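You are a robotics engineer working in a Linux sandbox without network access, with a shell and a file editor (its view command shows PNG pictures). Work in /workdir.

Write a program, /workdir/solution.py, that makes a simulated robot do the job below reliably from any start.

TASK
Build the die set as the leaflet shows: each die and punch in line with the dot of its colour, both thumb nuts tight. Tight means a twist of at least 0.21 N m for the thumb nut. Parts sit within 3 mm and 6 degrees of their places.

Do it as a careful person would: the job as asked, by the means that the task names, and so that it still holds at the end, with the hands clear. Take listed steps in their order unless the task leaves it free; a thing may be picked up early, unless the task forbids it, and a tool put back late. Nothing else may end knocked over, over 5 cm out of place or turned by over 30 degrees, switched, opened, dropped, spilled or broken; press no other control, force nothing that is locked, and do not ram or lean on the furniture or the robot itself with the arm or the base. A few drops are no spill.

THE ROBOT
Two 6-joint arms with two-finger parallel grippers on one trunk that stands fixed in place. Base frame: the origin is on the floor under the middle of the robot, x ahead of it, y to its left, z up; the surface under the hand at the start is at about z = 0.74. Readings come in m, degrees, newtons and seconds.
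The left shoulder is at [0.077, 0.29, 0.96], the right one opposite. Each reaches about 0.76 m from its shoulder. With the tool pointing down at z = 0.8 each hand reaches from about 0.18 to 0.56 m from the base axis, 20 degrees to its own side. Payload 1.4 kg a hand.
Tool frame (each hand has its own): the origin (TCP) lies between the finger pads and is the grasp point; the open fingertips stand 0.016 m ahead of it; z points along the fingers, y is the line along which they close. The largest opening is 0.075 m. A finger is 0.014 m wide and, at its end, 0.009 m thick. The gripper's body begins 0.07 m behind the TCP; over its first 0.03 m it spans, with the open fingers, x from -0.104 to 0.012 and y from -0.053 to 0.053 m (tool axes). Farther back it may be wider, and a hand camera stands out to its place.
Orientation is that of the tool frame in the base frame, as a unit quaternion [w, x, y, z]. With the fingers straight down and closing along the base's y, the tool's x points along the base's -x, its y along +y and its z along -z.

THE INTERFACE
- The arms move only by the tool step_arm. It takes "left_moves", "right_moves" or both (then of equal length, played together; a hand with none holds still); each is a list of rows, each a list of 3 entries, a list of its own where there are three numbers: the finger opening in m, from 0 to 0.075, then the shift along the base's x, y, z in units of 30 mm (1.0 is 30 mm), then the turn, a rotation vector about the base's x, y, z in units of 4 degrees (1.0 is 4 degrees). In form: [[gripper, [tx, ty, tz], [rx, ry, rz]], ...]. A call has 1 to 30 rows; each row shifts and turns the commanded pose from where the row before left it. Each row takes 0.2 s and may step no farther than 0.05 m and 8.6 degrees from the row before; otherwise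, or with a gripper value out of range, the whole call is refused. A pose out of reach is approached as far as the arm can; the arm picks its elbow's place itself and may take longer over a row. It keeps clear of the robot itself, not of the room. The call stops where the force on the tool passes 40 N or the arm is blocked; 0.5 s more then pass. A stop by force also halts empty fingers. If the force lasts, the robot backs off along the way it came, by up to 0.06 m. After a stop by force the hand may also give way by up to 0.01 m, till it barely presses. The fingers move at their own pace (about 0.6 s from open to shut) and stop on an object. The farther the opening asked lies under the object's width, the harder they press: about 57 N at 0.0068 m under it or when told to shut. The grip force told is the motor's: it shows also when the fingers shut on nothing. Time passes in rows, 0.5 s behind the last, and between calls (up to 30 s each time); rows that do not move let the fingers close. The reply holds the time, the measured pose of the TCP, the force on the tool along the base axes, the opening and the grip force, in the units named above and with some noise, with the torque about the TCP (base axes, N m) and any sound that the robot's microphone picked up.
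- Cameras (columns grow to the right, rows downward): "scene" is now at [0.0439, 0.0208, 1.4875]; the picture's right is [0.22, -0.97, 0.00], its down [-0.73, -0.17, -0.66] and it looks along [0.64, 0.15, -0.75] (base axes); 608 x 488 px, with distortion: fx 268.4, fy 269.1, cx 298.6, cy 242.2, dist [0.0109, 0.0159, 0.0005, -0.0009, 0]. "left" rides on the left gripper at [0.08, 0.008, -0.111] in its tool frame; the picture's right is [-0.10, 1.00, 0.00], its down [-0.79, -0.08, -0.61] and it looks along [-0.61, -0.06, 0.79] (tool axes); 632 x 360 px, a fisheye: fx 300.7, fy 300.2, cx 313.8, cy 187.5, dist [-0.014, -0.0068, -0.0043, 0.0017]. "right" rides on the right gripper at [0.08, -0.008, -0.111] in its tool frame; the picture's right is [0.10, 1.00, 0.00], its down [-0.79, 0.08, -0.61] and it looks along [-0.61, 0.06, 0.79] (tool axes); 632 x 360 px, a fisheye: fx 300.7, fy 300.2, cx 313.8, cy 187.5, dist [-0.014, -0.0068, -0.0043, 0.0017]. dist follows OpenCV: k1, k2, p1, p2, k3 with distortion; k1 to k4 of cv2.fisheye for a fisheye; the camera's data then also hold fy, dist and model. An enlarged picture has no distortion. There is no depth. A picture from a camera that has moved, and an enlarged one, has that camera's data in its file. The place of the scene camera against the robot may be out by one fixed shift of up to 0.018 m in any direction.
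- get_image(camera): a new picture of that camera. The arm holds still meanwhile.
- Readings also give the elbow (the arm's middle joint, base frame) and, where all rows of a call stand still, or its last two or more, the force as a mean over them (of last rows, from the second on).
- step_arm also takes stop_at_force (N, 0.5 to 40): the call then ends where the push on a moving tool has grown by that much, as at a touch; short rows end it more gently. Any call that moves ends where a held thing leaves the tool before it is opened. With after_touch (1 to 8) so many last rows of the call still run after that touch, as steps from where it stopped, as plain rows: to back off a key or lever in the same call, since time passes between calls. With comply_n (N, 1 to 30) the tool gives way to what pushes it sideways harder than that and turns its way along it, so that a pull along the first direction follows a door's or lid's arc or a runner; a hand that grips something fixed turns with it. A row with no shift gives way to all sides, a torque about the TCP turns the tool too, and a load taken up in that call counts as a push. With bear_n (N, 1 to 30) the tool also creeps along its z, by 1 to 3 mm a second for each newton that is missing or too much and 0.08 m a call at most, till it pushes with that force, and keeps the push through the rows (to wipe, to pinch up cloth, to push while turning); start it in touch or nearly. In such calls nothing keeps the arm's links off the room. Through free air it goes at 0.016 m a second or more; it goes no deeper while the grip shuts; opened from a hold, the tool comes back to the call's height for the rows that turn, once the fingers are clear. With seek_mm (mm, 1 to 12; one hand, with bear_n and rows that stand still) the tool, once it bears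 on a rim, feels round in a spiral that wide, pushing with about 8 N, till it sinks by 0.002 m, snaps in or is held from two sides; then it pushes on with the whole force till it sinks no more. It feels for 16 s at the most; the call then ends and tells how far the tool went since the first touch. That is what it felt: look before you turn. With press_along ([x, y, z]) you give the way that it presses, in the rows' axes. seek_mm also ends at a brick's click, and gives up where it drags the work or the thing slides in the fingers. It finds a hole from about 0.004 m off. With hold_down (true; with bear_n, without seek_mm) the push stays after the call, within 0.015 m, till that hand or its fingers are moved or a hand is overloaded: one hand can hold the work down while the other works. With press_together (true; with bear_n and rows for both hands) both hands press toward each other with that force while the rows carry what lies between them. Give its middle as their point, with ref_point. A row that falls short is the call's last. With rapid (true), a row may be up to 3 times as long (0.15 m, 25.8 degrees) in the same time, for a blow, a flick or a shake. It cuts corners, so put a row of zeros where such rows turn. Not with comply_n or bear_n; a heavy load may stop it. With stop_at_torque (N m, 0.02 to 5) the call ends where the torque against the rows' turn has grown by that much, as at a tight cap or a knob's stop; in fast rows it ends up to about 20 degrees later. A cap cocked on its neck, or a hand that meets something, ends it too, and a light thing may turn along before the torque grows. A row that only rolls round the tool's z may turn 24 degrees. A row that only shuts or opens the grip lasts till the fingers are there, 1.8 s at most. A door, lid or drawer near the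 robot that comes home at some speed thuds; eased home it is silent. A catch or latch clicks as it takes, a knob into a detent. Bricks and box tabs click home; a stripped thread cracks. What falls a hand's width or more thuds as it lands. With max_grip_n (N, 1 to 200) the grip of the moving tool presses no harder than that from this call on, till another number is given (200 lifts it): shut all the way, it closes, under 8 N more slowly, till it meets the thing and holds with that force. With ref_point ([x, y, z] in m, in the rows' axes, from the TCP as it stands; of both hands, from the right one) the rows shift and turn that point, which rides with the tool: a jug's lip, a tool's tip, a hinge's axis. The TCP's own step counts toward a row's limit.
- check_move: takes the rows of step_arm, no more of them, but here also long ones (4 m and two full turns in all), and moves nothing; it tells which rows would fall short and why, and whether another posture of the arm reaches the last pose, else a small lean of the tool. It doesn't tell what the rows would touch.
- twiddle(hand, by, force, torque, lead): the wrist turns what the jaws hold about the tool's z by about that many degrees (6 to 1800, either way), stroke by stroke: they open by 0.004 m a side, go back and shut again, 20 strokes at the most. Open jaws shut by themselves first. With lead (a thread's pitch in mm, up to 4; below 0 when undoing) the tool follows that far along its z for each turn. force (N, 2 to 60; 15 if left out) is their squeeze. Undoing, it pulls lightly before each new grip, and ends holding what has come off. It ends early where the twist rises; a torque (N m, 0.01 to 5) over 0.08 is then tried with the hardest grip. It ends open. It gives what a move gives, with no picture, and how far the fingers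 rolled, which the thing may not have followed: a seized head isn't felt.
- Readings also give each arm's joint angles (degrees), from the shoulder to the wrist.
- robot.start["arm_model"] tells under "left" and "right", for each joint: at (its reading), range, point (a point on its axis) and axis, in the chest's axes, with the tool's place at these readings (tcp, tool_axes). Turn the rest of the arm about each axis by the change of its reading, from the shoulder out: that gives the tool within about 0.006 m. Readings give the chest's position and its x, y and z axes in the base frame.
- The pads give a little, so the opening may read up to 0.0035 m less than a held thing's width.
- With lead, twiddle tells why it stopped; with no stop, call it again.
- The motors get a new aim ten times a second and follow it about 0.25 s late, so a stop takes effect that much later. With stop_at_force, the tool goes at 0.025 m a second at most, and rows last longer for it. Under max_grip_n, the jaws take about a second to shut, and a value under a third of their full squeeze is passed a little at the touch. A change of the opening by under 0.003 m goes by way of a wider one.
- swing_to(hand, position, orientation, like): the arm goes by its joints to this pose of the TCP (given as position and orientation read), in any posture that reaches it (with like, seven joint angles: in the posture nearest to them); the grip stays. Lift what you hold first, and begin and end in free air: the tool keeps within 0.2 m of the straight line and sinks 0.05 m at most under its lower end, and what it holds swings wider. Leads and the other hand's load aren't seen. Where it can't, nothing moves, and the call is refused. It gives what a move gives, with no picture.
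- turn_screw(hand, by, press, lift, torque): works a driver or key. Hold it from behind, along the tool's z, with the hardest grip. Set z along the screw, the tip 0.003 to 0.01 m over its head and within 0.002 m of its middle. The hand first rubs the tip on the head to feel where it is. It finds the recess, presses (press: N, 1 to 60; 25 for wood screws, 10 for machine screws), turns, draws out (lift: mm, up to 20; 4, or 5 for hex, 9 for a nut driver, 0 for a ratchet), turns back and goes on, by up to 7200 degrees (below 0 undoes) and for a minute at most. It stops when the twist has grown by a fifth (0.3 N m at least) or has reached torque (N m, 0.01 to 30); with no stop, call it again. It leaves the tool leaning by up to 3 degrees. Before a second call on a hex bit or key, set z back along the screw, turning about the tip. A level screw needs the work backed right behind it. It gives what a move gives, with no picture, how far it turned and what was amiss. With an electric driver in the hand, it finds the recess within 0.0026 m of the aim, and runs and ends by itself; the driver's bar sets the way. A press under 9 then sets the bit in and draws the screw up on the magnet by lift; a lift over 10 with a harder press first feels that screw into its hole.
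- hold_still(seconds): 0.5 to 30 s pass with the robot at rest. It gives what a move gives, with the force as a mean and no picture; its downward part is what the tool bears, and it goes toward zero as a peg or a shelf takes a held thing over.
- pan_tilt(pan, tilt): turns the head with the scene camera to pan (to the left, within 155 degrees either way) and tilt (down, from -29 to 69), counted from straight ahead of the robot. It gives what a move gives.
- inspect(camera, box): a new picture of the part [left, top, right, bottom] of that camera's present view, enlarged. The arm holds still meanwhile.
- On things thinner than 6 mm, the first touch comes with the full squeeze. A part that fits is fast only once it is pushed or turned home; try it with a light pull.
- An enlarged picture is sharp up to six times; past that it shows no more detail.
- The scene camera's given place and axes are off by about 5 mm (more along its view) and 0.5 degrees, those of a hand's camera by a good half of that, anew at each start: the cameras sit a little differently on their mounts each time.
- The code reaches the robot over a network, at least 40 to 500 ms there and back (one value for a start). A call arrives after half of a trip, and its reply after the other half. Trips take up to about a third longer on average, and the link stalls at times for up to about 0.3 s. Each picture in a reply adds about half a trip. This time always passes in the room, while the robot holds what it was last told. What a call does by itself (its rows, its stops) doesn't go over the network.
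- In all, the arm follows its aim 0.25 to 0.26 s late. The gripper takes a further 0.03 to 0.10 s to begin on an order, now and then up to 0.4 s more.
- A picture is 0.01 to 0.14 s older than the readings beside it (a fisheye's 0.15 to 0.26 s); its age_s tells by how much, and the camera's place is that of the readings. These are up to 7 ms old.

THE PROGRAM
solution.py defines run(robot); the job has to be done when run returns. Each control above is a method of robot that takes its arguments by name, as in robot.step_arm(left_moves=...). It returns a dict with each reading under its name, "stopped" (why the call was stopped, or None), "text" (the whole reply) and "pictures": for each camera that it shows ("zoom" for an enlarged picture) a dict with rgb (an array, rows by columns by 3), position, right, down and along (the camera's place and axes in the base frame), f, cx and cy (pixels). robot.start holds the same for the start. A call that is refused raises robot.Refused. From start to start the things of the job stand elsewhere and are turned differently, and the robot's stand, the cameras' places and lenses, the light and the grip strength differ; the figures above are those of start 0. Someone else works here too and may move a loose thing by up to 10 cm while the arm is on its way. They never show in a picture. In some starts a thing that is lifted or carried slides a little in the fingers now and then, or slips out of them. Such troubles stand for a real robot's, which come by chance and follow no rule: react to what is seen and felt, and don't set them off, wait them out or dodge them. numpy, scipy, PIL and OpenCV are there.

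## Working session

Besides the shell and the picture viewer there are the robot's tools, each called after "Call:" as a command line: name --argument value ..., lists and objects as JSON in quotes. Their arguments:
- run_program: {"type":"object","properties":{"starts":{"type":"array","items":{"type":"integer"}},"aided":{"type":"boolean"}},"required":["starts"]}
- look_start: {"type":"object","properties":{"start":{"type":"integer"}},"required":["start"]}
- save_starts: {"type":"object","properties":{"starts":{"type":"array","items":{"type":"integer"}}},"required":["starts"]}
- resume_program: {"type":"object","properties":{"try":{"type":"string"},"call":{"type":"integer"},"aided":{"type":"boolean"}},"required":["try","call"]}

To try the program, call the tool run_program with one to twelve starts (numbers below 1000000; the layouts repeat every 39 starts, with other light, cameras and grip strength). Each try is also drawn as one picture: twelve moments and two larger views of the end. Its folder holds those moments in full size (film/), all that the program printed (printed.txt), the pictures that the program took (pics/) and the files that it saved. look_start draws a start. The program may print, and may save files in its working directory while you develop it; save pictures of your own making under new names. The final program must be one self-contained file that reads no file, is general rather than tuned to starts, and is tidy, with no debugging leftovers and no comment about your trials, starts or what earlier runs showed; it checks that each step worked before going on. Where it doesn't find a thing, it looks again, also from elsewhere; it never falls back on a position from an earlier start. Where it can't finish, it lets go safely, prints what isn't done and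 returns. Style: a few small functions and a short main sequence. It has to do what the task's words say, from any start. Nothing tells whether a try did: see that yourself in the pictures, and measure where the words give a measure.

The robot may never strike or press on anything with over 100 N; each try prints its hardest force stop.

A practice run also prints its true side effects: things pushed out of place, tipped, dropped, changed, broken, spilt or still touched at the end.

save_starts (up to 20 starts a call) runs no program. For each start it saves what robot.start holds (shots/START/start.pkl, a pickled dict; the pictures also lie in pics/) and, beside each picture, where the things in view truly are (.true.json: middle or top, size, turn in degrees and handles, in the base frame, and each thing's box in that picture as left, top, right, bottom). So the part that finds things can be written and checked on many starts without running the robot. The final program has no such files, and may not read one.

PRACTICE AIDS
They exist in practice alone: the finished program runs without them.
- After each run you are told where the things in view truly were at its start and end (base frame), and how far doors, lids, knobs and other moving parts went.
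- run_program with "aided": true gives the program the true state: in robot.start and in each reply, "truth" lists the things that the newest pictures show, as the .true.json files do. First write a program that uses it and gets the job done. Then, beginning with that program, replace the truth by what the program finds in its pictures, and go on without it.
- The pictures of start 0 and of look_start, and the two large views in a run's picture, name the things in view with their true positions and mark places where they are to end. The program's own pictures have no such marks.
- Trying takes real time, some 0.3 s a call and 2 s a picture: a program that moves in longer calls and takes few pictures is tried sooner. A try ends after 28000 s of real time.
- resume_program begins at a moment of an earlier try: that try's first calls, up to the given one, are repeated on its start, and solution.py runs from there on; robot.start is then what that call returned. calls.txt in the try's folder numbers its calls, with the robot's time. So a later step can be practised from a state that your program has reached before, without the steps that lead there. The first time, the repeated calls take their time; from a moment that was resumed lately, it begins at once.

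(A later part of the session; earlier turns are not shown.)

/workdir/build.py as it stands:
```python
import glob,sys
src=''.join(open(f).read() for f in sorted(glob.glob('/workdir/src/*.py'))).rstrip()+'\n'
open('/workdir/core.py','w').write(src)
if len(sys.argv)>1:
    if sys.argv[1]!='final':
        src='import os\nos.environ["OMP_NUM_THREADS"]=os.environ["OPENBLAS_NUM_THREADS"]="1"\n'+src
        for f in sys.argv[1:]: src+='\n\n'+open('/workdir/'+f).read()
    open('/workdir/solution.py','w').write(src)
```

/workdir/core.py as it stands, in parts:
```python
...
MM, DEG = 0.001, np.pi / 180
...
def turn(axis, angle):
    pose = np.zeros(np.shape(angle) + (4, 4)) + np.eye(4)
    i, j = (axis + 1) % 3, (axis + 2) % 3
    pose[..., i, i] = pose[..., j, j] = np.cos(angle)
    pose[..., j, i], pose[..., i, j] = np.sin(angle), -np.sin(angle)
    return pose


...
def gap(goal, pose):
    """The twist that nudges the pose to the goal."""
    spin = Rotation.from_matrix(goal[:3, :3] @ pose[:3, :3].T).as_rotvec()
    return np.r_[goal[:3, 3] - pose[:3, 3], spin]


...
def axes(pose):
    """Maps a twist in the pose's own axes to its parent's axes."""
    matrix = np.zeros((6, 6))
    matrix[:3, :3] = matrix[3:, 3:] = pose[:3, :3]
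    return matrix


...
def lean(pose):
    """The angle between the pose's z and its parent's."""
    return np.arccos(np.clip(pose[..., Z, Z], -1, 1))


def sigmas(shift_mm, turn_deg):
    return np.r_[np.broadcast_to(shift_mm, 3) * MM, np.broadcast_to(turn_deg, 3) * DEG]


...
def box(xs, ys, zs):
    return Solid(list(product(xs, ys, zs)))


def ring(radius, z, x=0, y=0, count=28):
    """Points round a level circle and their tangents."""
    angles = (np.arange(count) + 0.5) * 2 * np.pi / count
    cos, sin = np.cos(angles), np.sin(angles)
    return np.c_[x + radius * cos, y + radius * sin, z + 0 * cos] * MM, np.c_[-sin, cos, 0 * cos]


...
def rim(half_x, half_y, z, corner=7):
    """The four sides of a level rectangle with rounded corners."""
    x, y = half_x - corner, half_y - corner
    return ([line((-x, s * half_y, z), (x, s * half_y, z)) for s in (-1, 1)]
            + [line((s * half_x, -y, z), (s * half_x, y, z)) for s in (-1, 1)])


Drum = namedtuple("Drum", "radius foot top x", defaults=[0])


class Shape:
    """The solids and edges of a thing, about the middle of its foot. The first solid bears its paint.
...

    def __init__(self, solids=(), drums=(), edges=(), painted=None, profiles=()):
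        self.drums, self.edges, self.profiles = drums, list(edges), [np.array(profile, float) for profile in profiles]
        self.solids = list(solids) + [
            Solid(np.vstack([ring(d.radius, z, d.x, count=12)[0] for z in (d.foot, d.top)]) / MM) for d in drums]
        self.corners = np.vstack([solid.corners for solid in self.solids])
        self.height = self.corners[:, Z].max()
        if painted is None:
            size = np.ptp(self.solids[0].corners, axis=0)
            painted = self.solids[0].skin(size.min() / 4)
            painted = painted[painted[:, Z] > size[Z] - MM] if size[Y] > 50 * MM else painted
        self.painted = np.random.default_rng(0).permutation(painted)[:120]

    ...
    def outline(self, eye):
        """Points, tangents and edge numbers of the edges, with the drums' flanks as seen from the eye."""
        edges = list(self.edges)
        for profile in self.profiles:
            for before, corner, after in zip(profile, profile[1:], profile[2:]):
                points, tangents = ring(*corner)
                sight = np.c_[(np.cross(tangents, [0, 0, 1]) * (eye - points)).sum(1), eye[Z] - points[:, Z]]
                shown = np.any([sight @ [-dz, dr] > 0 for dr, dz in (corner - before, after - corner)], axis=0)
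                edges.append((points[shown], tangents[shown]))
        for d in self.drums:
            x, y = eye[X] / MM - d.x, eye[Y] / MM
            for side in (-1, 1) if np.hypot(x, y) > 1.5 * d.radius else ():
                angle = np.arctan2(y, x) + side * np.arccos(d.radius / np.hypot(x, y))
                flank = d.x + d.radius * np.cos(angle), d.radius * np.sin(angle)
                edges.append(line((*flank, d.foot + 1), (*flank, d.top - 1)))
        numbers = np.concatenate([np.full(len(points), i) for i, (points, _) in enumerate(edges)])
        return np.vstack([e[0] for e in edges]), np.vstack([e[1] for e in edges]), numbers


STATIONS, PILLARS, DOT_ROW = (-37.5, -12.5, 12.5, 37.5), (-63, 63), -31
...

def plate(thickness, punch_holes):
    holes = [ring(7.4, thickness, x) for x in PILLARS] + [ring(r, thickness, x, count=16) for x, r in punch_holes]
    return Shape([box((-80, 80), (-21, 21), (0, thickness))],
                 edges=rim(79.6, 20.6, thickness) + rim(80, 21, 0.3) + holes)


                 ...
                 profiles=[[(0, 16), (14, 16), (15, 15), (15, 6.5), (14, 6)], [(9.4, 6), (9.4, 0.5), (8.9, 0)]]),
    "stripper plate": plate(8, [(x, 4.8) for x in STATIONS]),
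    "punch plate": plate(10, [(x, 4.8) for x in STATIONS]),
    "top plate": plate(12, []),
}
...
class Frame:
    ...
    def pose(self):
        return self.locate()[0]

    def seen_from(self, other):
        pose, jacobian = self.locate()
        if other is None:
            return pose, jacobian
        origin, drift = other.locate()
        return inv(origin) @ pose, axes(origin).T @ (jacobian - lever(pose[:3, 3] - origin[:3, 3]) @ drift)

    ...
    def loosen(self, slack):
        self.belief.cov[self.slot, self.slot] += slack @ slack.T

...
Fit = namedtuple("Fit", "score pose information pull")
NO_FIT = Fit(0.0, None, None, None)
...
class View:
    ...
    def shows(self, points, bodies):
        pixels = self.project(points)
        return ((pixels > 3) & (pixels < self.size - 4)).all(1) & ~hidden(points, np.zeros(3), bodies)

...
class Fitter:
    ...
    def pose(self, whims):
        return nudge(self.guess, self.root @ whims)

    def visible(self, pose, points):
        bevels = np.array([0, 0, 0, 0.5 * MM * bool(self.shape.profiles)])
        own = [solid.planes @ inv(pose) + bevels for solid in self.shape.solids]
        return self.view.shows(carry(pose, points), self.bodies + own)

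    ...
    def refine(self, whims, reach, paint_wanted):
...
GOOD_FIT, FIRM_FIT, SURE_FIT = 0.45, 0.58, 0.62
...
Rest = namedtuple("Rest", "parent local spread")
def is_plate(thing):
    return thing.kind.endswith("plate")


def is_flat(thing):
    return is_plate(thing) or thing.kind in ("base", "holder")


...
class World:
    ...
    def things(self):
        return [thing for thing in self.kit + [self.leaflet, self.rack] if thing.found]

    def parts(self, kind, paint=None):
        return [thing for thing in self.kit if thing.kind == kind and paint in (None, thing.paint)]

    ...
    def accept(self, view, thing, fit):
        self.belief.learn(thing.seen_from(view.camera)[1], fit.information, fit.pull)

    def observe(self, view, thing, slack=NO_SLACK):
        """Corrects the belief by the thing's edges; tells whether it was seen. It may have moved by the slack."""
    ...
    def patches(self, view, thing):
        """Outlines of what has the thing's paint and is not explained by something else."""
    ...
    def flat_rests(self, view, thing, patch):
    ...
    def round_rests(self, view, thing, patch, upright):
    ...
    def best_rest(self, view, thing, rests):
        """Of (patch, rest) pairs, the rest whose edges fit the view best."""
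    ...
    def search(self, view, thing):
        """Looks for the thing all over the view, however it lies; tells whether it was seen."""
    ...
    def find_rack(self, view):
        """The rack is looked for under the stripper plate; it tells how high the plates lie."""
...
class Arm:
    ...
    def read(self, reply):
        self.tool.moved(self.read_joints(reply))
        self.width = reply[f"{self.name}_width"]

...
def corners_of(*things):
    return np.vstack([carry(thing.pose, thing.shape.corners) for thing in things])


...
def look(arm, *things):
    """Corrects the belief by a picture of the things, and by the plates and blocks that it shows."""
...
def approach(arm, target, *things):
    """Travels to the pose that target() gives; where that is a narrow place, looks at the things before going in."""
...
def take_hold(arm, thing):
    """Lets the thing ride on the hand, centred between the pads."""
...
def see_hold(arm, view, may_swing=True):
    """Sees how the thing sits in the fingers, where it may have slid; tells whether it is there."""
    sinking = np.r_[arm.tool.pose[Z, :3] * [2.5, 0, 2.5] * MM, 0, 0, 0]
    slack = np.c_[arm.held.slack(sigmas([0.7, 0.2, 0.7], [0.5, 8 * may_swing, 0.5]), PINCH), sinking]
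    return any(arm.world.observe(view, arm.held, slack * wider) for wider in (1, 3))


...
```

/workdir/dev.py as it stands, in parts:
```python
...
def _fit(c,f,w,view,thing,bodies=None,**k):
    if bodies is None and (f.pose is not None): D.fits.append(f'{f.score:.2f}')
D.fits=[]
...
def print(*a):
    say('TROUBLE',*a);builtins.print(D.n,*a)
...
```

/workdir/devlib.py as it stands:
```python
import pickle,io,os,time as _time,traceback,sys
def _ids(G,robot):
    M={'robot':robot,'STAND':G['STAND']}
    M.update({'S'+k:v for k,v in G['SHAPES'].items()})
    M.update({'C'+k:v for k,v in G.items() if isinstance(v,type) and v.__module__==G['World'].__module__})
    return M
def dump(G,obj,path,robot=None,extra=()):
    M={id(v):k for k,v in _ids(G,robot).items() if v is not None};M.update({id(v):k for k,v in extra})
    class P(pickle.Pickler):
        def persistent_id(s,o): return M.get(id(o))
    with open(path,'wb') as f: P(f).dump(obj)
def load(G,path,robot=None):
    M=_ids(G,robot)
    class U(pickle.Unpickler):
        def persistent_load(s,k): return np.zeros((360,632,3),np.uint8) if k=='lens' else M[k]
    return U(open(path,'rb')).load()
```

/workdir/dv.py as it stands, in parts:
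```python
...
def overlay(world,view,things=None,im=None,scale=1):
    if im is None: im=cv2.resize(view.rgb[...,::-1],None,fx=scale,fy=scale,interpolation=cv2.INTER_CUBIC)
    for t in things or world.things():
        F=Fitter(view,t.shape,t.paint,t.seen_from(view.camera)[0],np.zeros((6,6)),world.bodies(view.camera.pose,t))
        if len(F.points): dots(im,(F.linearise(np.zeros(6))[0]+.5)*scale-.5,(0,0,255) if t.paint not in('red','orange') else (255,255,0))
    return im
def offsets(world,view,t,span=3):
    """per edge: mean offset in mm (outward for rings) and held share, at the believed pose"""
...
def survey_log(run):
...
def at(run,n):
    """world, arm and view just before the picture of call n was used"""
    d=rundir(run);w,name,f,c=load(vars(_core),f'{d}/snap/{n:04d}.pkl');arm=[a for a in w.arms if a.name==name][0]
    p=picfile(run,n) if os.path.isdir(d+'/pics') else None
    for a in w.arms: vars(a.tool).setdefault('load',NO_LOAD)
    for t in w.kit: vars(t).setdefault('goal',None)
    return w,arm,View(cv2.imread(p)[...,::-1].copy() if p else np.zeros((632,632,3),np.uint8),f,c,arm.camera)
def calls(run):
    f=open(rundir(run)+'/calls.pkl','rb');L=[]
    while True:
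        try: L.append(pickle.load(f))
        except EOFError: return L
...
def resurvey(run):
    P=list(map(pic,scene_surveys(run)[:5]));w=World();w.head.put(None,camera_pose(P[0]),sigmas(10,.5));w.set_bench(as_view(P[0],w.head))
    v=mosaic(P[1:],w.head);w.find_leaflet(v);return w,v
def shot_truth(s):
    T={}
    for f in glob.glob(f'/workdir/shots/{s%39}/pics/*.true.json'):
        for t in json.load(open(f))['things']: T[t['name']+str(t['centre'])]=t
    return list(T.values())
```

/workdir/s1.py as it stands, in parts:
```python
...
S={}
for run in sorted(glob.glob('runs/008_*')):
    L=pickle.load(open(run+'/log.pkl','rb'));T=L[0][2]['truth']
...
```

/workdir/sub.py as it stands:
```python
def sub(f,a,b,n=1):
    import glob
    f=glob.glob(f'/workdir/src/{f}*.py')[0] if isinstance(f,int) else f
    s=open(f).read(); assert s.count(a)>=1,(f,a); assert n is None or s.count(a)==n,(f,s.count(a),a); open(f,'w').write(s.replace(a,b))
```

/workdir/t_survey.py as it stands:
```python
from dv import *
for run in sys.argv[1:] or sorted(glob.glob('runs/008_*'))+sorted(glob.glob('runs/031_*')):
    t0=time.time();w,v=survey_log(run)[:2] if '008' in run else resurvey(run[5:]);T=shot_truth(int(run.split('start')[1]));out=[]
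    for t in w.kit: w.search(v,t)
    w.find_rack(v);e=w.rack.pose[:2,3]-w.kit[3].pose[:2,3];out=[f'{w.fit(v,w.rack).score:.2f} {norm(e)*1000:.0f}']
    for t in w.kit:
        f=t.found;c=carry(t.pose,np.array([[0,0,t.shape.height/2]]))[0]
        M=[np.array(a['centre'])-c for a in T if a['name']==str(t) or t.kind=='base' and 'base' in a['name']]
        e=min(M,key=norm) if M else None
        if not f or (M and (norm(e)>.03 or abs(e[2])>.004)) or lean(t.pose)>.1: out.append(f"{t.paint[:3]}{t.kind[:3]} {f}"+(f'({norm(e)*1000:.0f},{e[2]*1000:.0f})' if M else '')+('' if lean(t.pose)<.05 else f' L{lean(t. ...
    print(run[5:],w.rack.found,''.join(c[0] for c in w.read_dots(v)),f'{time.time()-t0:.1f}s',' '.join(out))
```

```bash
cd /workdir && python - <<'E'
from sub import sub
sub(50,'''    def flat_rests(self, view, thing, patch):''','''    def flat_rests(self, view, thing, patch, level):''')
sub(50,'''            return [Rest(None, low @ turn(Z, flip), sigmas([10, 10, 0], [0, 0, 4])) for flip in (0, np.pi)]
''','''            return [Rest(None, low @ turn(Z, flip), sigmas([10, 10, 0], [0, 0, 4])) for flip in (0, np.pi) if level]
''')
sub(50,'''        return [Rest(None, pose, sigmas([8, 8, 3], [7, 4, 4])) for pose in poses]
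''','''        spread = sigmas([8, 8, 0.2], [0.1, 0.1, 4]) if level else sigmas([8, 8, 3], [7, 4, 4])
        return [Rest(None, pose, spread) for pose in poses]
''')
sub(50,'''        patches = self.patches(view, thing)
        if is_flat(thing):
            fit, rest = self.best_rest(view, thing, [(p, r) for p in patches for r in self.flat_rests(view, thing, p)])
        else:
            fit, rest = NO_FIT, None
            for upright in (True, False):
                if fit.score < SURE_FIT:
                    rests = [(p, r) for p in patches for r in self.round_rests(view, thing, p, upright)]
                    other, its_rest = self.best_rest(view, thing, rests)
                    if other.score > (fit.score if upright else max(fit.score + 0.1, FIRM_FIT)):
                        fit, rest = other, its_rest
''','''        patches, rests = self.patches(view, thing), self.flat_rests if is_flat(thing) else self.round_rests
        fit, rest = self.best_rest(view, thing, [(p, r) for p in patches for r in rests(view, thing, p, True)])
        if fit.score < SURE_FIT or is_plate(thing):
            tipped = self.best_rest(view, thing, [(p, r) for p in patches for r in rests(view, thing, p, False)])
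            if tipped[0].score > max(fit.score + 0.1, GOOD_FIT if is_plate(thing) else FIRM_FIT):
                fit, rest = tipped
''')
E
python build.py; sed -n '88,110p' dv.py; cat > t_tmp.py <<'E'
from dv import *
np.set_printoptions(precision=1)
runs=sorted(glob.glob('runs/008_*'))+sorted(glob.glob('runs/03[23]_*'))
for run in runs[int(sys.argv[1])::2]:
    w,v=survey_log(run)[:2] if '008' in run else resurvey(run[5:]);out=[]
    for t in w.kit[:5]: w.search(v,t)
    w.find_rack(v);T=shot_truth(int(run.split('start')[1]))
    for t in w.kit[2:5]:
        t.found=False;P=w.patches(v,t);S=[]
        for lev in (True,False):
            f,r=w.best_rest(v,t,[(p,r) for p in P for r in w.flat_rests(v,t,p,lev)])
            S.append(f'{f.score:.2f}'+('' if lev or f.pose is None else f' z{(v.camera.pose@f.pose)[2,3]*1000-740:.0f} L{lean(v.camera.pose@f.pose)/DEG:.0f}'))
        w.search(v,t);a=[a for a in T if a['name']==str(t)]
        out.append('/'.join(S)+f" [{a[0]['centre'][2]*1000-740-t.shape.height*500:.0f} L{a[0].get('tilt')}]" if a else '?')
    print(run[5:],' | '.join(out),flush=True)
E
(python t_tmp.py 0 > tmp/o0.txt 2>&1 & python t_tmp.py 1 > tmp/o1.txt 2>&1; wait); cat tmp/o0.txt tmp/o1.txt | sort
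```

```text
    d=json.load(open(f[:-4]+'.json'));d['rgb']=cv2.imread(f)[...,::-1].copy();return d
def scene_surveys(run):
    """the scene zooms of a run, by picture file"""
    P=sorted(glob.glob(rundir(run)+'/pics/*_zoom.png'),key=lambda p:int(p.split('/')[-1].split('_')[0]))
    return [p for p in P if json.load(open(p[:-4]+'.json'))['position'][2]>1.4]
def resurvey(run):
    P=list(map(pic,scene_surveys(run)[:5]));w=World();w.head.put(None,camera_pose(P[0]),sigmas(10,.5));w.set_bench(as_view(P[0],w.head))
    v=mosaic(P[1:],w.head);w.find_leaflet(v);return w,v
def shot_truth(s):
    T={}
    for f in glob.glob(f'/workdir/shots/{s%39}/pics/*.true.json'):
        for t in json.load(open(f))['things']: T[t['name']+str(t['centre'])]=t
    return list(T.values())
008_start0 0.88/0.90 z10 L0 [12 L0] | 0.85/0.88 z10 L0 [12 L0] | 0.87/0.87 z12 L0 [12 L0]
008_start10 0.89/0.89 z10 L1 [12 L0] | 0.84/0.86 z10 L1 [12 L0] | 0.96/0.96 z-1 L0 [0 L0]
008_start11 0.85/0.85 z11 L0 [12 L0] | 0.89/0.88 z10 L0 [12 L0] | 0.51/0.62 z11 L6 [11 L7]
008_start12 0.87/0.87 z11 L0 [12 L0] | 0.91/0.92 z9 L0 [12 L0] | 0.46/0.73 z10 L7 [10 L7]
008_start13 0.82/0.84 z12 L1 [12 L0] | 0.91/0.90 z11 L1 [12 L0] | 0.68/0.89 z11 L5 [12 L5]
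008_start16 0.85/0.85 z11 L0 [12 L0] | 0.90/0.90 z9 L0 [12 L0] | 0.84/0.84 z12 L0 [12 L0]
008_start18 0.89/0.88 z10 L1 [12 L0] | 0.88/0.88 z11 L1 [12 L0] | 0.83/0.84 z11 L1 [12 L0]
008_start2 0.88/0.86 z11 L0 [12 L0] | 0.86/0.87 z10 L0 [12 L0] | 0.85/0.85 z12 L0 [12 L0]
008_start3 0.82/0.85 z11 L0 [12 L0] | 0.82/0.81 z11 L0 [12 L0] | 0.43/0.81 z2 L17 [6 L17]
008_start5 0.89/0.91 z10 L0 [12 L0] | 0.87/0.89 z10 L0 [12 L0] | 0.88/0.88 z12 L0 [12 L0]
008_start7 0.81/0.81 z12 L0 [12 L0] | 0.87/0.89 z10 L0 [12 L0] | 0.42/0.72 z11 L24 [8 L25]
008_start9 0.82/0.81 z10 L0 [12 L0] | 0.87/0.87 z10 L0 [12 L0] | 0.94/0.93 z-0 L0 [0 L0]
032_start1 0.83/0.84 z10 L0 [12 L0] | 0.79/0.78 z9 L0 [12 L0] | 0.78/0.81 z12 L0 [12 L0]
032_start14 0.92/0.91 z11 L0 [12 L0] | 0.84/0.85 z10 L0 [12 L0] | 0.73/0.85 z1 L5 [3 L3]
032_start15 0.83/0.84 z12 L0 [12 L0] | 0.86/0.86 z10 L0 [12 L0] | 0.85/0.86 z12 L0 [12 L0]
032_start16 0.85/0.86 z10 L0 [12 L0] | 0.90/0.90 z9 L0 [12 L0] | 0.85/0.86 z12 L0 [12 L0]
032_start17 0.84/0.85 z12 L0 [12 L0] | 0.87/0.87 z10 L0 [12 L0] | 0.78/0.80 z11 L0 [12 L0]
032_start19 0.84/0.84 z11 L0 [12 L0] | 0.83/0.85 z10 L1 [12 L0] | 0.89/0.89 z11 L0 [12 L0]
032_start2 0.86/0.86 z11 L0 [12 L0] | 0.85/0.87 z10 L0 [12 L0] | 0.88/0.87 z12 L0 [12 L0]
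032_start6 0.88/0.89 z11 L0 [12 L0] | 0.91/0.90 z10 L0 [12 L0] | 0.77/0.81 z12 L1 [12 L0]
033_start0 0.88/0.86 z10 L0 [12 L0] | 0.88/0.89 z9 L0 [12 L0] | 0.87/0.87 z12 L0 [12 L0]
033_start1 0.81/0.81 z11 L0 [12 L0] | 0.80/0.79 z10 L0 [12 L0] | 0.76/0.83 z12 L0 [12 L0]
033_start14 0.85/0.88 z11 L1 [12 L0] | 0.80/0.85 z10 L1 [12 L0] | 0.72/0.90 z1 L4 [3 L3]
033_start19 0.82/0.83 z12 L1 [12 L0] | 0.83/0.84 z11 L1 [12 L0] | 0.89/0.89 z12 L0 [12 L0]
033_start3 0.83/0.84 z11 L0 [12 L0] | 0.82/0.82 z10 L0 [12 L0] | 0.43/0.79 z2 L17 [6 L17]
033_start4 0.88/0.89 z10 L1 [12 L0] | 0.86/0.88 z9 L0 [12 L0] | 0.81/0.81 z-0 L1 [0 L0]
033_start5 0.90/0.92 z10 L1 [12 L0] | 0.85/0.87 z10 L0 [12 L0] | 0.87/0.87 z12 L0 [12 L0]
033_start7 0.82/0.81 z11 L0 [12 L0] | 0.87/0.87 z10 L0 [12 L0] | 0.40/0.74 z11 L23 [8 L25]
```

```bash
cd /workdir && python - <<'E'
from sub import sub
sub(50,'''max(fit.score + 0.1, GOOD_FIT if is_plate(thing) else FIRM_FIT)''','''max(fit.score + 0.08, GOOD_FIT if is_plate(thing) else FIRM_FIT)''')
sub(80,'''def look(arm, *things):
    """Corrects the belief by a picture of the things, and by the plates and blocks that it shows."""
    world, view = arm.world, arm.view(corners_of(*things))
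    seen = [world.observe(view, thing) for thing in things]
    for other in world.things():
        if other not in things and is_flat(other):
            world.observe(view, other)
    return all(seen)
''','''def look(arm, thing):
    """Corrects the belief by a picture of the thing, and by the plates and blocks that it shows."""
    world, view = arm.world, arm.view(corners_of(thing))
    slack = np.diag(sigmas(2, 2) if is_plate(thing) else sigmas([2, 2, 0], 0))
    loose = thing.parent is None and thing not in (world.base, world.holder)
    seen = any(world.observe(view, thing, slack * wider) for wider in ((1, 3) if loose else (0,)))
    for other in world.things():
        if other is not thing and is_flat(other):
            world.observe(view, other)
    return seen
''')
sub(80,'''def approach(arm, target, *things):
    """Travels to the pose that target() gives; where that is a narrow place, looks at the things before going in."""''','''def approach(arm, target, thing):
    """Travels to the pose that target() gives; where that is a narrow place, looks at the thing before going in."""''')
sub(80,"        look(arm, *things)\n","        look(arm, thing)\n")
sub(80,'''        return (thing.found and world.observe(view, thing, np.diag(sigmas([4, 4, 0], [0, 0, 3])))
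                or world.search(view, thing))
''','''        def is_near():
            return thing.found and world.observe(view, thing, np.diag(sigmas([4, 4, 0], [0, 0, 3])))

        return world.search(view, thing) or is_near() if thing is wanted else is_near() or world.search(view, thing)
''')
E
python build.py; grep -n "look(" src/*.py dev.py | grep -v overlook; cat > t_tmp.py <<'E'
from dv import *
np.set_printoptions(precision=1)
for run,n,k in (('033_start5',386,2),('033_start5',395,2),('033_start4',233,3),('033_start4',351,2),('033_start4',365,2),('033_start3',216,3)):
    w,arm,v=at(run,n);t=w.kit[k];p=t.seen_from(v.camera)[0];arm.view=lambda *a:v;t0=time.time()
    print(run,n,look(arm,t),axes(v.camera.pose)@gap(t.seen_from(v.camera)[0],p)/sigmas(1,1),f'{w.fit(v,t).score:.2f} {time.time()-t0:.1f}s')
E
python t_tmp.py; for s in 0 1 3 4 7 14 19; do echo "== $s"; grep -c . runs/033_start$s/dev.log; grep -E "TROUBLE" runs/033_start$s/dev.log | cut -c1-100; done; cat sm.sh
```

```text
src/80_job.py:77:def look(arm, thing):
src/80_job.py:95:            look(arm, thing)
src/80_job.py:135:        look(arm, thing)
src/80_job.py:149:        if not look(arm, thing):
src/80_job.py:153:    look(arm, thing)
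src/85_nuts.py:34:    if not look(arm, nut):
033_start5 386 True [  7.8   9.6 -10.5   1.3   2.5   1.6] 0.73 0.8s
033_start5 395 False [0. 0. 0. 0. 0. 0.] 0.36 2.0s
033_start4 233 False [ 3.3 -1.4  3.2  0.1 -0.4 -0.4] 0.55 1.5s
033_start4 351 True [ 3.3  4.4  0.4  0.8 -1.5  0. ] 0.66 0.9s
033_start4 365 True [ 5.   1.4  1.3  0.8 -0.7 -0.2] 0.64 0.9s
033_start3 216 False [ 1.8 -0.3  1.2  0.1 -0.2 -0.3] 0.51 1.5s
== 0
1550
== 1
1355
== 3
1308
 216  359.4 TROUBLE the black stripper plate is not where it was
== 4
1559
 233  496.3 TROUBLE the black stripper plate is not where it was
 351  708.8 TROUBLE the silver punch plate is not where it was
 365  737.9 TROUBLE the silver punch plate is not where it was
 379  767.4 TROUBLE the silver punch plate is not where it was
 410  842.3 TROUBLE the silver punch plate is not where it was
 422  867.2 TROUBLE the silver punch plate is not where it was
== 7
1385
== 14
1502
== 19
1386
# sm.sh run [from]: one line per pick
grep 'PICK\|PUT\|result\|TROUB\|release\|NUT' $(bash /workdir/rd.sh $1)/dev.log | awk -v a=${2:-0} '$1>=a' | sed 's/  */ /g; s/\[ /[/g; s/ \]/]/g' | awk '/PICK/{s=$0; sub(/.*PICK/,"",s); sub(/\[.*/,"",s); printf "\n%s%s",$1,s} /PUT/{printf "-> %s ",($0~/None/?"bench":($0~/holder/?"holder":"set"))} /release/{printf "rel %s ",$4} /result/{sub(/.*\[/,"["); printf "%s ",$0} /TROUB/{printf "!%s ",$1} /NUT/{printf "\n%s",$0}'; echo
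```

```bash
cd /workdir && cat > t_tmp.py <<'E'
from dv import *
np.set_printoptions(precision=1)
ims=[]
for run,n,k in (('033_start5',395,2),('033_start4',233,3),('033_start3',216,3)):
    w,arm,v=at(run,n);t=w.kit[k];slack=np.diag(sigmas(2,2))*3
    f=w.fit(v,t,slack=slack,wider=2);t.loosen(slack);w.accept(v,t,f)
    print(run,n,f.score,{k:(round(a,1),round(b,1),round(c,2)) for k,(a,b,c) in offsets(w,v,t,5).items()})
    ims.append(cv2.resize(overlay(w,v,[t]),(500,500),interpolation=cv2.INTER_AREA)[::-1,::-1])
cv2.imwrite('tmp/a.png',np.hstack(ims))
E
python t_tmp.py | sed 's/np.float[0-9]*//g; s/[()]//g'
```

```text
033_start5 395 0.5614526576585858 {0: -0.6, 0.9, 0.31, 1: -0.1, 1.0, 0.04, 2: -0.0, 1.0, 0.01, 3: 0.4, 1.0, 0.08, 5: -1.1, 1.0, 0.11, 6: 0.1, 1.0, 0.03, 8: -0.3, 0.6, 0.24, 9: -0.2, 1.0, 0.21, 10: -0.1, 1.0, 0.15, 11: 0.3, 1.0, 0.13, 12: 0.4, 1.0, 0.29, 13: 0.4, 1.0, 0.31}
033_start4 233 0.5999008155988019 {0: 0.3, 1.0, 0.07, 1: 0.5, 1.0, 0.14, 2: -0.3, 1.0, 0.02, 8: -0.3, 1.0, 0.38, 9: 0.3, 1.0, 0.15, 10: -0.3, 1.0, 0.35, 11: -0.3, 1.0, 0.12, 12: -0.1, 1.0, 0.19, 13: -0.0, 1.0, 0.12}
033_start3 216 0.608025200794949 {0: -0.1, 1.0, 0.02, 1: -0.1, 1.0, 0.04, 3: -0.3, 1.0, 0.03, 8: -0.1, 1.0, 0.2, 9: -0.7, 1.0, 0.68, 10: 0.1, 0.6, 0.47, 11: -0.2, 1.0, 0.44, 12: -0.3, 0.9, 0.2, 13: -0.6, 1.0, 0.13}
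```

View /workdir/tmp/a.png

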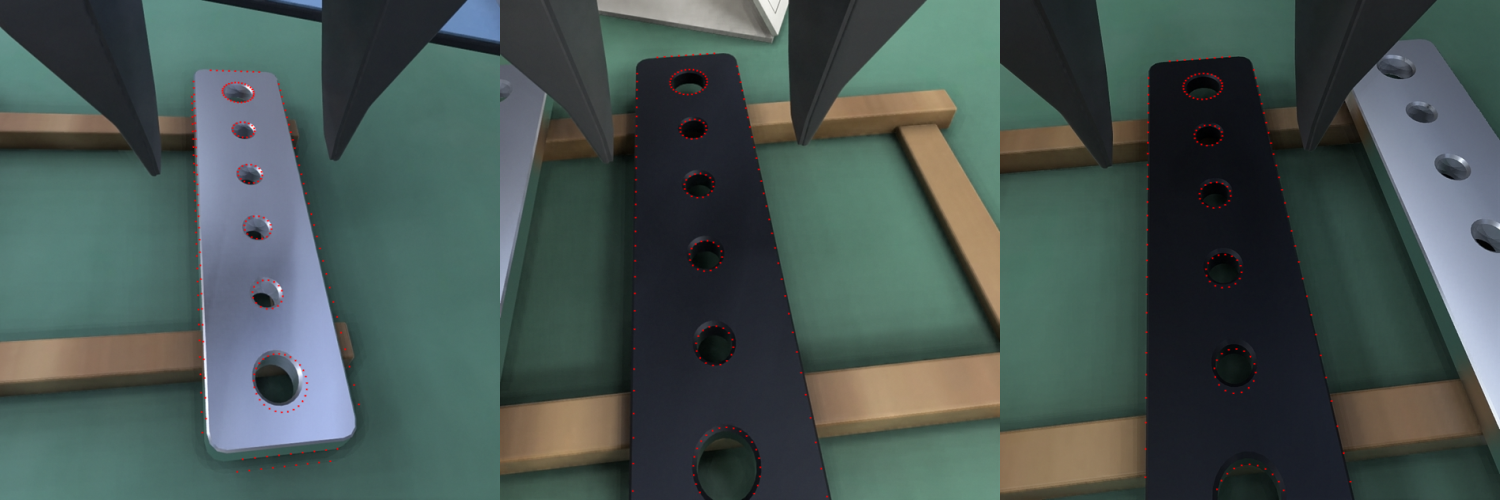

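```bash
cd /workdir && python - <<'E'
from sub import sub
sub(40,'''"score pose information pull")
NO_FIT = Fit(0.0, None, None, None)''','''"score whims pose information pull")
NO_FIT = Fit(0.0, None, None, None, None)''')
sub(40,"/ paint_wanted), pose, information, pull)","/ paint_wanted), whims, pose, information, pull)")
sub(40,'''        fits = [self.refine(whims, np.clip(3 + 2 * spread, 4, 7), paint_wanted) for whims in starts]
        return max(fits, key=lambda fit: fit.score)
''','''        best = best_fit(self.refine(whims, np.clip(3 + 2 * spread, 4, 7), paint_wanted) for whims in starts)
        for reach in (24, 16, 10):
            if 0.3 < best.score < 0.7 and spread > reach / 2:
                best = best_fit([best, self.refine(best.whims, reach, paint_wanted)])
        return best
''')
sub(40,'''def camera_pose(picture):''','''def best_fit(fits):
    return max(fits, key=lambda fit: fit.score)


def camera_pose(picture):''')
E
python build.py; grep -n "Fit(" dev.py devlib.py fake.py; python t_tmp.py | sed 's/np.float[0-9]*//g; s/[()]//g'
```

```text
033_start5 395 0.6910562725125632 {0: 0.1, 1.0, 0.07, 1: 0.3, 1.0, 0.04, 2: -0.1, 1.0, 0.01, 3: -0.1, 1.0, 0.06, 5: -0.9, 1.0, 0.04, 6: -0.0, 1.0, 0.02, 8: -0.0, 1.0, 0.12, 9: -0.2, 1.0, 0.16, 10: 0.0, 1.0, 0.43, 11: 0.3, 1.0, 0.33, 12: 0.4, 1.0, 0.13, 13: 0.4, 1.0, 0.26}
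033_start4 233 0.5999008155988019 {0: 0.3, 1.0, 0.07, 1: 0.5, 1.0, 0.14, 2: -0.3, 1.0, 0.02, 8: -0.3, 1.0, 0.38, 9: 0.3, 1.0, 0.15, 10: -0.3, 1.0, 0.35, 11: -0.3, 1.0, 0.12, 12: -0.1, 1.0, 0.19, 13: -0.0, 1.0, 0.12}
033_start3 216 0.608025200794949 {0: -0.1, 1.0, 0.02, 1: -0.1, 1.0, 0.04, 3: -0.3, 1.0, 0.03, 8: -0.1, 1.0, 0.2, 9: -0.7, 1.0, 0.68, 10: 0.1, 0.6, 0.47, 11: -0.2, 1.0, 0.44, 12: -0.3, 0.9, 0.2, 13: -0.6, 1.0, 0.13}
```

```bash
cd /workdir && cat > t_tmp.py <<'E'
import re,glob,collections,numpy as np
D=collections.defaultdict(list)
for f in glob.glob('runs/033_*/dev.log'):
    for l in open(f):
        m=re.search(r'(see|MISS) (\w+) ([a-z ]+?) ([\d.]+)(?:/([\d.]+))? d .* f(\d+)',l)
        if m and m[6]!='1000': D[m[3]].append(max(float(m[4]),float(m[5] or 0)))
for k,v in D.items(): print(f'{k:15s}',len(v),np.histogram(v,np.arange(0,1.01,.05))[0])
E
python t_tmp.py; python - <<'E'
import os;os.chdir('/workdir')
import sys;sys.path.insert(0,'.')
from dv import *
w,arm,v=at('033_start3',216);t=w.kit[3];slack=np.diag(sigmas(2,2))*3
f=w.fit(v,t,slack=slack,wider=2);t.loosen(slack);w.accept(v,t,f)
im=v.rgb[...,::-1].astype(np.float32);im=(255*(im/255)**.5).astype(np.uint8);im=cv2.resize(im,None,fx=2,fy=2,interpolation=cv2.INTER_CUBIC)
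cv2.imwrite('tmp/a.png',overlay(w,v,[t],im=im,scale=2)[::-1,::-1][500:1264,330:900])
E
```

```text
base            1102 [  4   0   0   1   0   0   0   0   0   0   0   0   3  21  39  93 253 215
 293 180]
punch plate     670 [ 12   3   8   9   9   6   8   0   4   3  18  42  30 108  74  71  72  46
  71  76]
stripper plate  684 [ 10   1   0   0   0   0   3   4   5   6  20  56  35 132 106 107  87  48
  46  18]
top plate       549 [ 15   0   0   0   2   5   3   0   3   2   5   5   3  28  31  59 127  92
 122  47]
holder          335 [ 9  0  0  0  2  1  0  0  1  2  3  4  6 25 27 21 41 35 76 82]
die             401 [  0   0   0   0   0   0   0   0   0   0   0   0   0   1  26  57 129 134
  52   2]
spacer          227 [ 0  0  0  0  0  0  0  0  0  0  0  2  0  9 25 35 84 36 34  2]
spring          215 [ 0  0  0  0  0  0  0  0  0  0  0  2 10 67 78 43 13  2  0  0]
punch           302 [ 0  0  0  0  0  0  0  0  0  1  0 10 19 78 79 72 31  9  3  0]
nut             337 [  0   0   0   0   0   0   0   0   0   0   4  27  43 121  88  48   6   0
   0   0]
```

View /workdir/tmp/a.png

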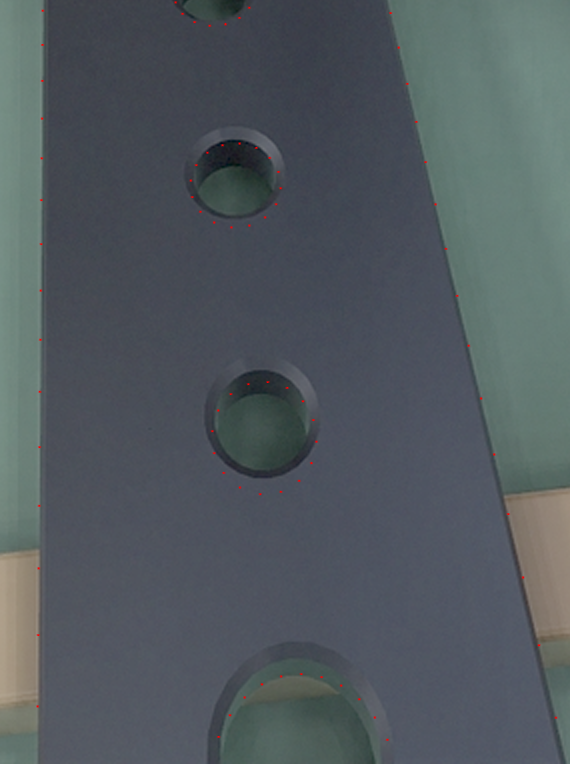

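```bash
cd /workdir && cp core.py tmp/core_old.py && python - <<'E'
from sub import sub
sub(20,'''Drum = namedtuple("Drum", "radius foot top x", defaults=[0])
''','''Drum = namedtuple("Drum", "radius foot top x", defaults=[0])
Bore = namedtuple("Bore", "radius x")
''')
sub(20,'''painted=None, profiles=()):
        self.drums, self.edges, self.profiles = drums, list(edges), [np.array(profile, float) for profile in profiles]
''','''painted=None, profiles=(), bores=()):
        self.drums, self.edges = drums, list(edges)
        self.profiles = [(np.array(profile, float), 0) for profile in profiles]
''')
sub(20,'''        self.height = self.corners[:, Z].max()
''','''        self.height, self.bevel = self.corners[:, Z].max(), (1.0 if bores else 0.5 if profiles else 0) * MM
        top = self.height / MM
        self.profiles += [(np.array([(r, 0), (r, top - 1), (r + 1, top), (r + 2, top)]), x) for r, x in bores]
''')
sub(20,'''        for profile in self.profiles:
            for before, corner, after in zip(profile, profile[1:], profile[2:]):
                points, tangents = ring(*corner)
''','''        for profile, x in self.profiles:
            for before, corner, after in zip(profile, profile[1:], profile[2:]):
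                points, tangents = ring(*corner, x, count=14 if x else 28)
''')
sub(20,'''def plate(thickness, punch_holes):
    holes = [ring(7.4, thickness, x) for x in PILLARS] + [ring(r, thickness, x, count=16) for x, r in punch_holes]
    return Shape([box((-80, 80), (-21, 21), (0, thickness))],
                 edges=rim(79.6, 20.6, thickness) + rim(80, 21, 0.3) + holes)
''','''def plate(thickness, stations=()):
    return Shape([box((-80, 80), (-21, 21), (0, thickness))], edges=rim(79.6, 20.6, thickness) + rim(80, 21, 0.3),
                 bores=[Bore(6.4, x) for x in PILLARS] + [Bore(4.3, x) for x in stations])
''')
sub(20,'''plate(8, [(x, 4.8) for x in STATIONS])''','plate(8, STATIONS)')
sub(20,'''plate(10, [(x, 4.8) for x in STATIONS])''','plate(10, STATIONS)')
sub(20,'''plate(12, [])''','plate(12)')
sub(40,'''        bevels = np.array([0, 0, 0, 0.5 * MM * bool(self.shape.profiles)])
        own = [solid.planes @ inv(pose) + bevels for solid in self.shape.solids]
''','''        own = [solid.planes @ inv(pose) + [0, 0, 0, self.shape.bevel] for solid in self.shape.solids]
''')
E
python build.py; cat devlib.py | head -40; cat > t_plate.py <<'E'
from dv import *
import re,collections
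np.set_printoptions(precision=2)
rng=np.random.default_rng(0);C=[]
for f in sorted(glob.glob('runs/033_*/dev.log')):
    for l in open(f):
        m=re.search(r'^ *(\d+) .*see \w+ ([a-z]+ plate) ([\d.]+).* f(\d+)',l)
        if m and m[4]!='1000' and int(m[4])>500: C.append((f.split('/')[1],int(m[1]),m[2]))
S=collections.defaultdict(list);O=collections.defaultdict(lambda:collections.defaultdict(list))
for i in rng.permutation(len(C))[:150]:
    run,n,k=C[i];w,arm,v=at(run,n);t=w.parts(k)[0]
    if norm(t.seen_from(v.camera)[0][:3,3])>.2: continue
    t.loosen(np.diag(sigmas(.7,.5)));f=w.fit(v,t);S[k].append(f.score)
    if f.score>.55:
        w.accept(v,t,f)
        for e,(a,b,c) in offsets(w,v,t,2).items(): O[k][e].append(a)
for k in S: print(k,len(S[k]),np.percentile(S[k],[10,25,50,75]),' '.join(f'{e}:{np.median(a):.2f}' for e,a in sorted(O[k].items())))
E
python t_plate.py; mv core.py tmp/core_new.py; cp tmp/core_old.py core.py; python t_plate.py; python build.py
```

```text
import pickle,io,os,time as _time,traceback,sys
def _ids(G,robot):
    M={'robot':robot,'STAND':G['STAND']}
    M.update({'S'+k:v for k,v in G['SHAPES'].items()})
    M.update({'C'+k:v for k,v in G.items() if isinstance(v,type) and v.__module__==G['World'].__module__})
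    return M
def dump(G,obj,path,robot=None,extra=()):
    M={id(v):k for k,v in _ids(G,robot).items() if v is not None};M.update({id(v):k for k,v in extra})
    class P(pickle.Pickler):
        def persistent_id(s,o): return M.get(id(o))
    with open(path,'wb') as f: P(f).dump(obj)
def load(G,path,robot=None):
    M=_ids(G,robot)
    class U(pickle.Unpickler):
        def persistent_load(s,k): return np.zeros((360,632,3),np.uint8) if k=='lens' else M[k]
    return U(open(path,'rb')).load()
punch plate 22 [0.7  0.77 0.84 0.94] 0:-0.07 1:-0.11 2:-0.20 3:-0.16 4:0.10 5:0.18 7:0.07 8:-0.07 9:-0.17 10:-0.04 11:-0.01 12:0.10 13:0.11 14:0.06 15:0.14 16:0.11 17:0.18 18:0.08 19:0.09
top plate 18 [0.75 0.82 0.92 0.96] 0:0.13 1:0.05 2:-0.10 3:0.00 4:-0.22 5:0.21 6:-0.28 7:-0.11 8:-0.06 9:0.06 10:-0.08 11:-0.04
stripper plate 9 [0.7  0.74 0.77 0.81] 0:0.13 1:0.14 3:-0.12 4:0.08 5:0.15 7:-0.15 8:0.07 9:-0.00 10:-0.07 11:0.03 12:0.19 13:0.12 14:0.03 15:0.10 16:0.08 17:0.08 18:0.00 19:0.05
punch plate 22 [0.58 0.72 0.78 0.94] 0:-0.06 1:0.09 2:-0.40 3:-0.04 4:0.09 5:-0.08 8:-0.24 9:-0.01 10:0.21 11:-0.12 12:-0.42 13:0.26
top plate 18 [0.78 0.88 0.95 0.97] 0:0.07 1:0.09 2:-0.07 3:-0.02 4:-0.18 5:-0.14 6:-0.25 7:-0.11 8:0.02 9:-0.04
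stripper plate 9 [0.56 0.56 0.6  0.73] 0:0.10 1:0.14 3:-0.08 4:-0.01 5:-0.01 7:-0.17 8:-0.02 9:-0.06 10:-0.09 11:-0.26 12:-0.25 13:-0.08
```

```bash
cd /workdir && cat > t_tmp.py <<'E'
from dv import *
np.set_printoptions(precision=1)
for run,n,k in (('033_start5',386,2),('033_start5',395,2),('033_start4',233,3),('033_start4',351,2),('033_start4',365,2),('033_start3',216,3)):
    w,arm,v=at(run,n);t=w.kit[k];p=t.seen_from(v.camera)[0];arm.view=lambda *a:v;t0=time.time()
    print(run,n,look(arm,t),axes(v.camera.pose)@gap(t.seen_from(v.camera)[0],p)/sigmas(1,1),f'{w.fit(v,t).score:.2f} {time.time()-t0:.1f}s')
w,arm,v=at('032_start16',453);t=w.parts('punch plate')[0];w.observe(v,t);C={c[0]:c for c in calls('032_start16')}
for n in range(454,458): arm.read(C[n][3])
take_hold(arm,t);arm.read(C[458][3]);v2=at('032_start16',459)[2];v2.camera=arm.camera;p=t.seen_from(arm.tool)[0];print(w.fit(v2,t).score);print(see_hold(arm,v2),gap(t.seen_from(arm.tool)[0],p)/sigmas(1,1),w.fit(v2,t).score,t.pose[:3,3]*1000)
E
sed -i "s#sorted(glob.glob('runs/031_\*'))#sorted(glob.glob('runs/033_*'))#" t_survey.py
(python t_tmp.py; python t_survey.py runs/008_start1[0-3] runs/008_start[37] runs/032_start1[45] ) > tmp/o0.txt 2>&1 & python t_survey.py runs/033_* > tmp/o1.txt 2>&1; wait; cat tmp/o0.txt tmp/o1.txt | cut -c1-160
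```

```text
033_start5 386 True [  7.9   9.6 -11.    1.    2.8   1.5] 0.86 1.7s
033_start5 395 True [  7.5  10.4 -10.9   0.9   2.1   1.2] 0.79 1.5s
033_start4 233 True [ 3.8 -1.5  2.9  0.2 -0.2 -0.4] 0.70 1.5s
033_start4 351 True [ 3.4  3.7  0.8 -0.1  0.5  0.1] 0.79 1.5s
033_start4 365 True [ 4.7  2.1  1.3 -0.1  0.3 -0.2] 0.77 1.1s
033_start3 216 True [ 1.3 -0.8  3.2  0.1  0.  -0.3] 0.72 1.5s
0.7400813592541547
True [-9.2 -0.1 11.6  0.3  0.1  1.2] 0.7849432919390837 [639.8 581.3 774.8]
008_start10 True gryb 19.4s 0.94 0
008_start11 True gryb 20.7s 0.94 0 oratop True(8,1) L6
008_start12 True gryb 19.7s 0.96 0 oratop True(13,-1) L8
008_start13 True gryb 20.7s 0.98 0
008_start3 True gryb 23.7s 0.92 0 oratop True(12,5) L17
008_start7 True gryb 25.6s 0.94 0 oratop True(7,-4) L23
032_start14 True gryb 19.9s 0.95 0
032_start15 True gryb 18.8s 0.96 0
033_start0 True gryb 18.9s 0.96 0
033_start1 True gryb 23.7s 0.93 0
033_start14 True gryb 18.9s 0.96 0
033_start19 True gryb 21.9s 0.94 0
033_start3 True gryb 24.1s 0.91 0 oratop True(12,5) L17
033_start4 True gryb 23.2s 0.95 0
033_start5 True gryb 24.4s 0.88 0
033_start7 True gryb 19.2s 0.94 0 oratop True(7,-4) L23
```

```bash
cd /workdir && cat dev.py | sed -n 1,200p | cut -c1-200 | grep -n "log(" | cut -c1-170 | head -30; for s in 0 1 3 4 7 14 19; do echo "== $s picks $(grep -c PICK runs/033_start$s/dev.log) stir $(grep -c stir runs/033_start$s/dev.log) minleeway $(grep -h leeway runs/033_start$s/dev.log | awk '{print $4"/"$6}' | tr '\n' ' ' | cut -c1-80) Fmax $(grep -o 'F \[.*\]' runs/033_start$s/dev.log | tr -d 'F[],' | awk '{m=sqrt($1^2+$2^2+$3^2); if(m>x)x=m} END{print x}')"; done
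```

```text
== 0 picks 21 stir 0 minleeway  Fmax 15.6939
== 1 picks 18 stir 0 minleeway  Fmax 13.0223
== 3 picks 19 stir 0 minleeway 2.9/2.9  Fmax 16.7538
== 4 picks 26 stir 0 minleeway 1.2/1.2 1.8/3.6 1.4/2.3 1.2/2.2 -4.0/0.1 1.7/3.5 1.4/2.3 -8.4/0.3 -3.3/0.9 1.5/4 Fmax 16.4149
== 7 picks 21 stir 0 minleeway  Fmax 15.6087
== 14 picks 20 stir 0 minleeway -25.5/5.5  Fmax 11.1378
== 19 picks 19 stir 0 minleeway  Fmax 12.7957
```

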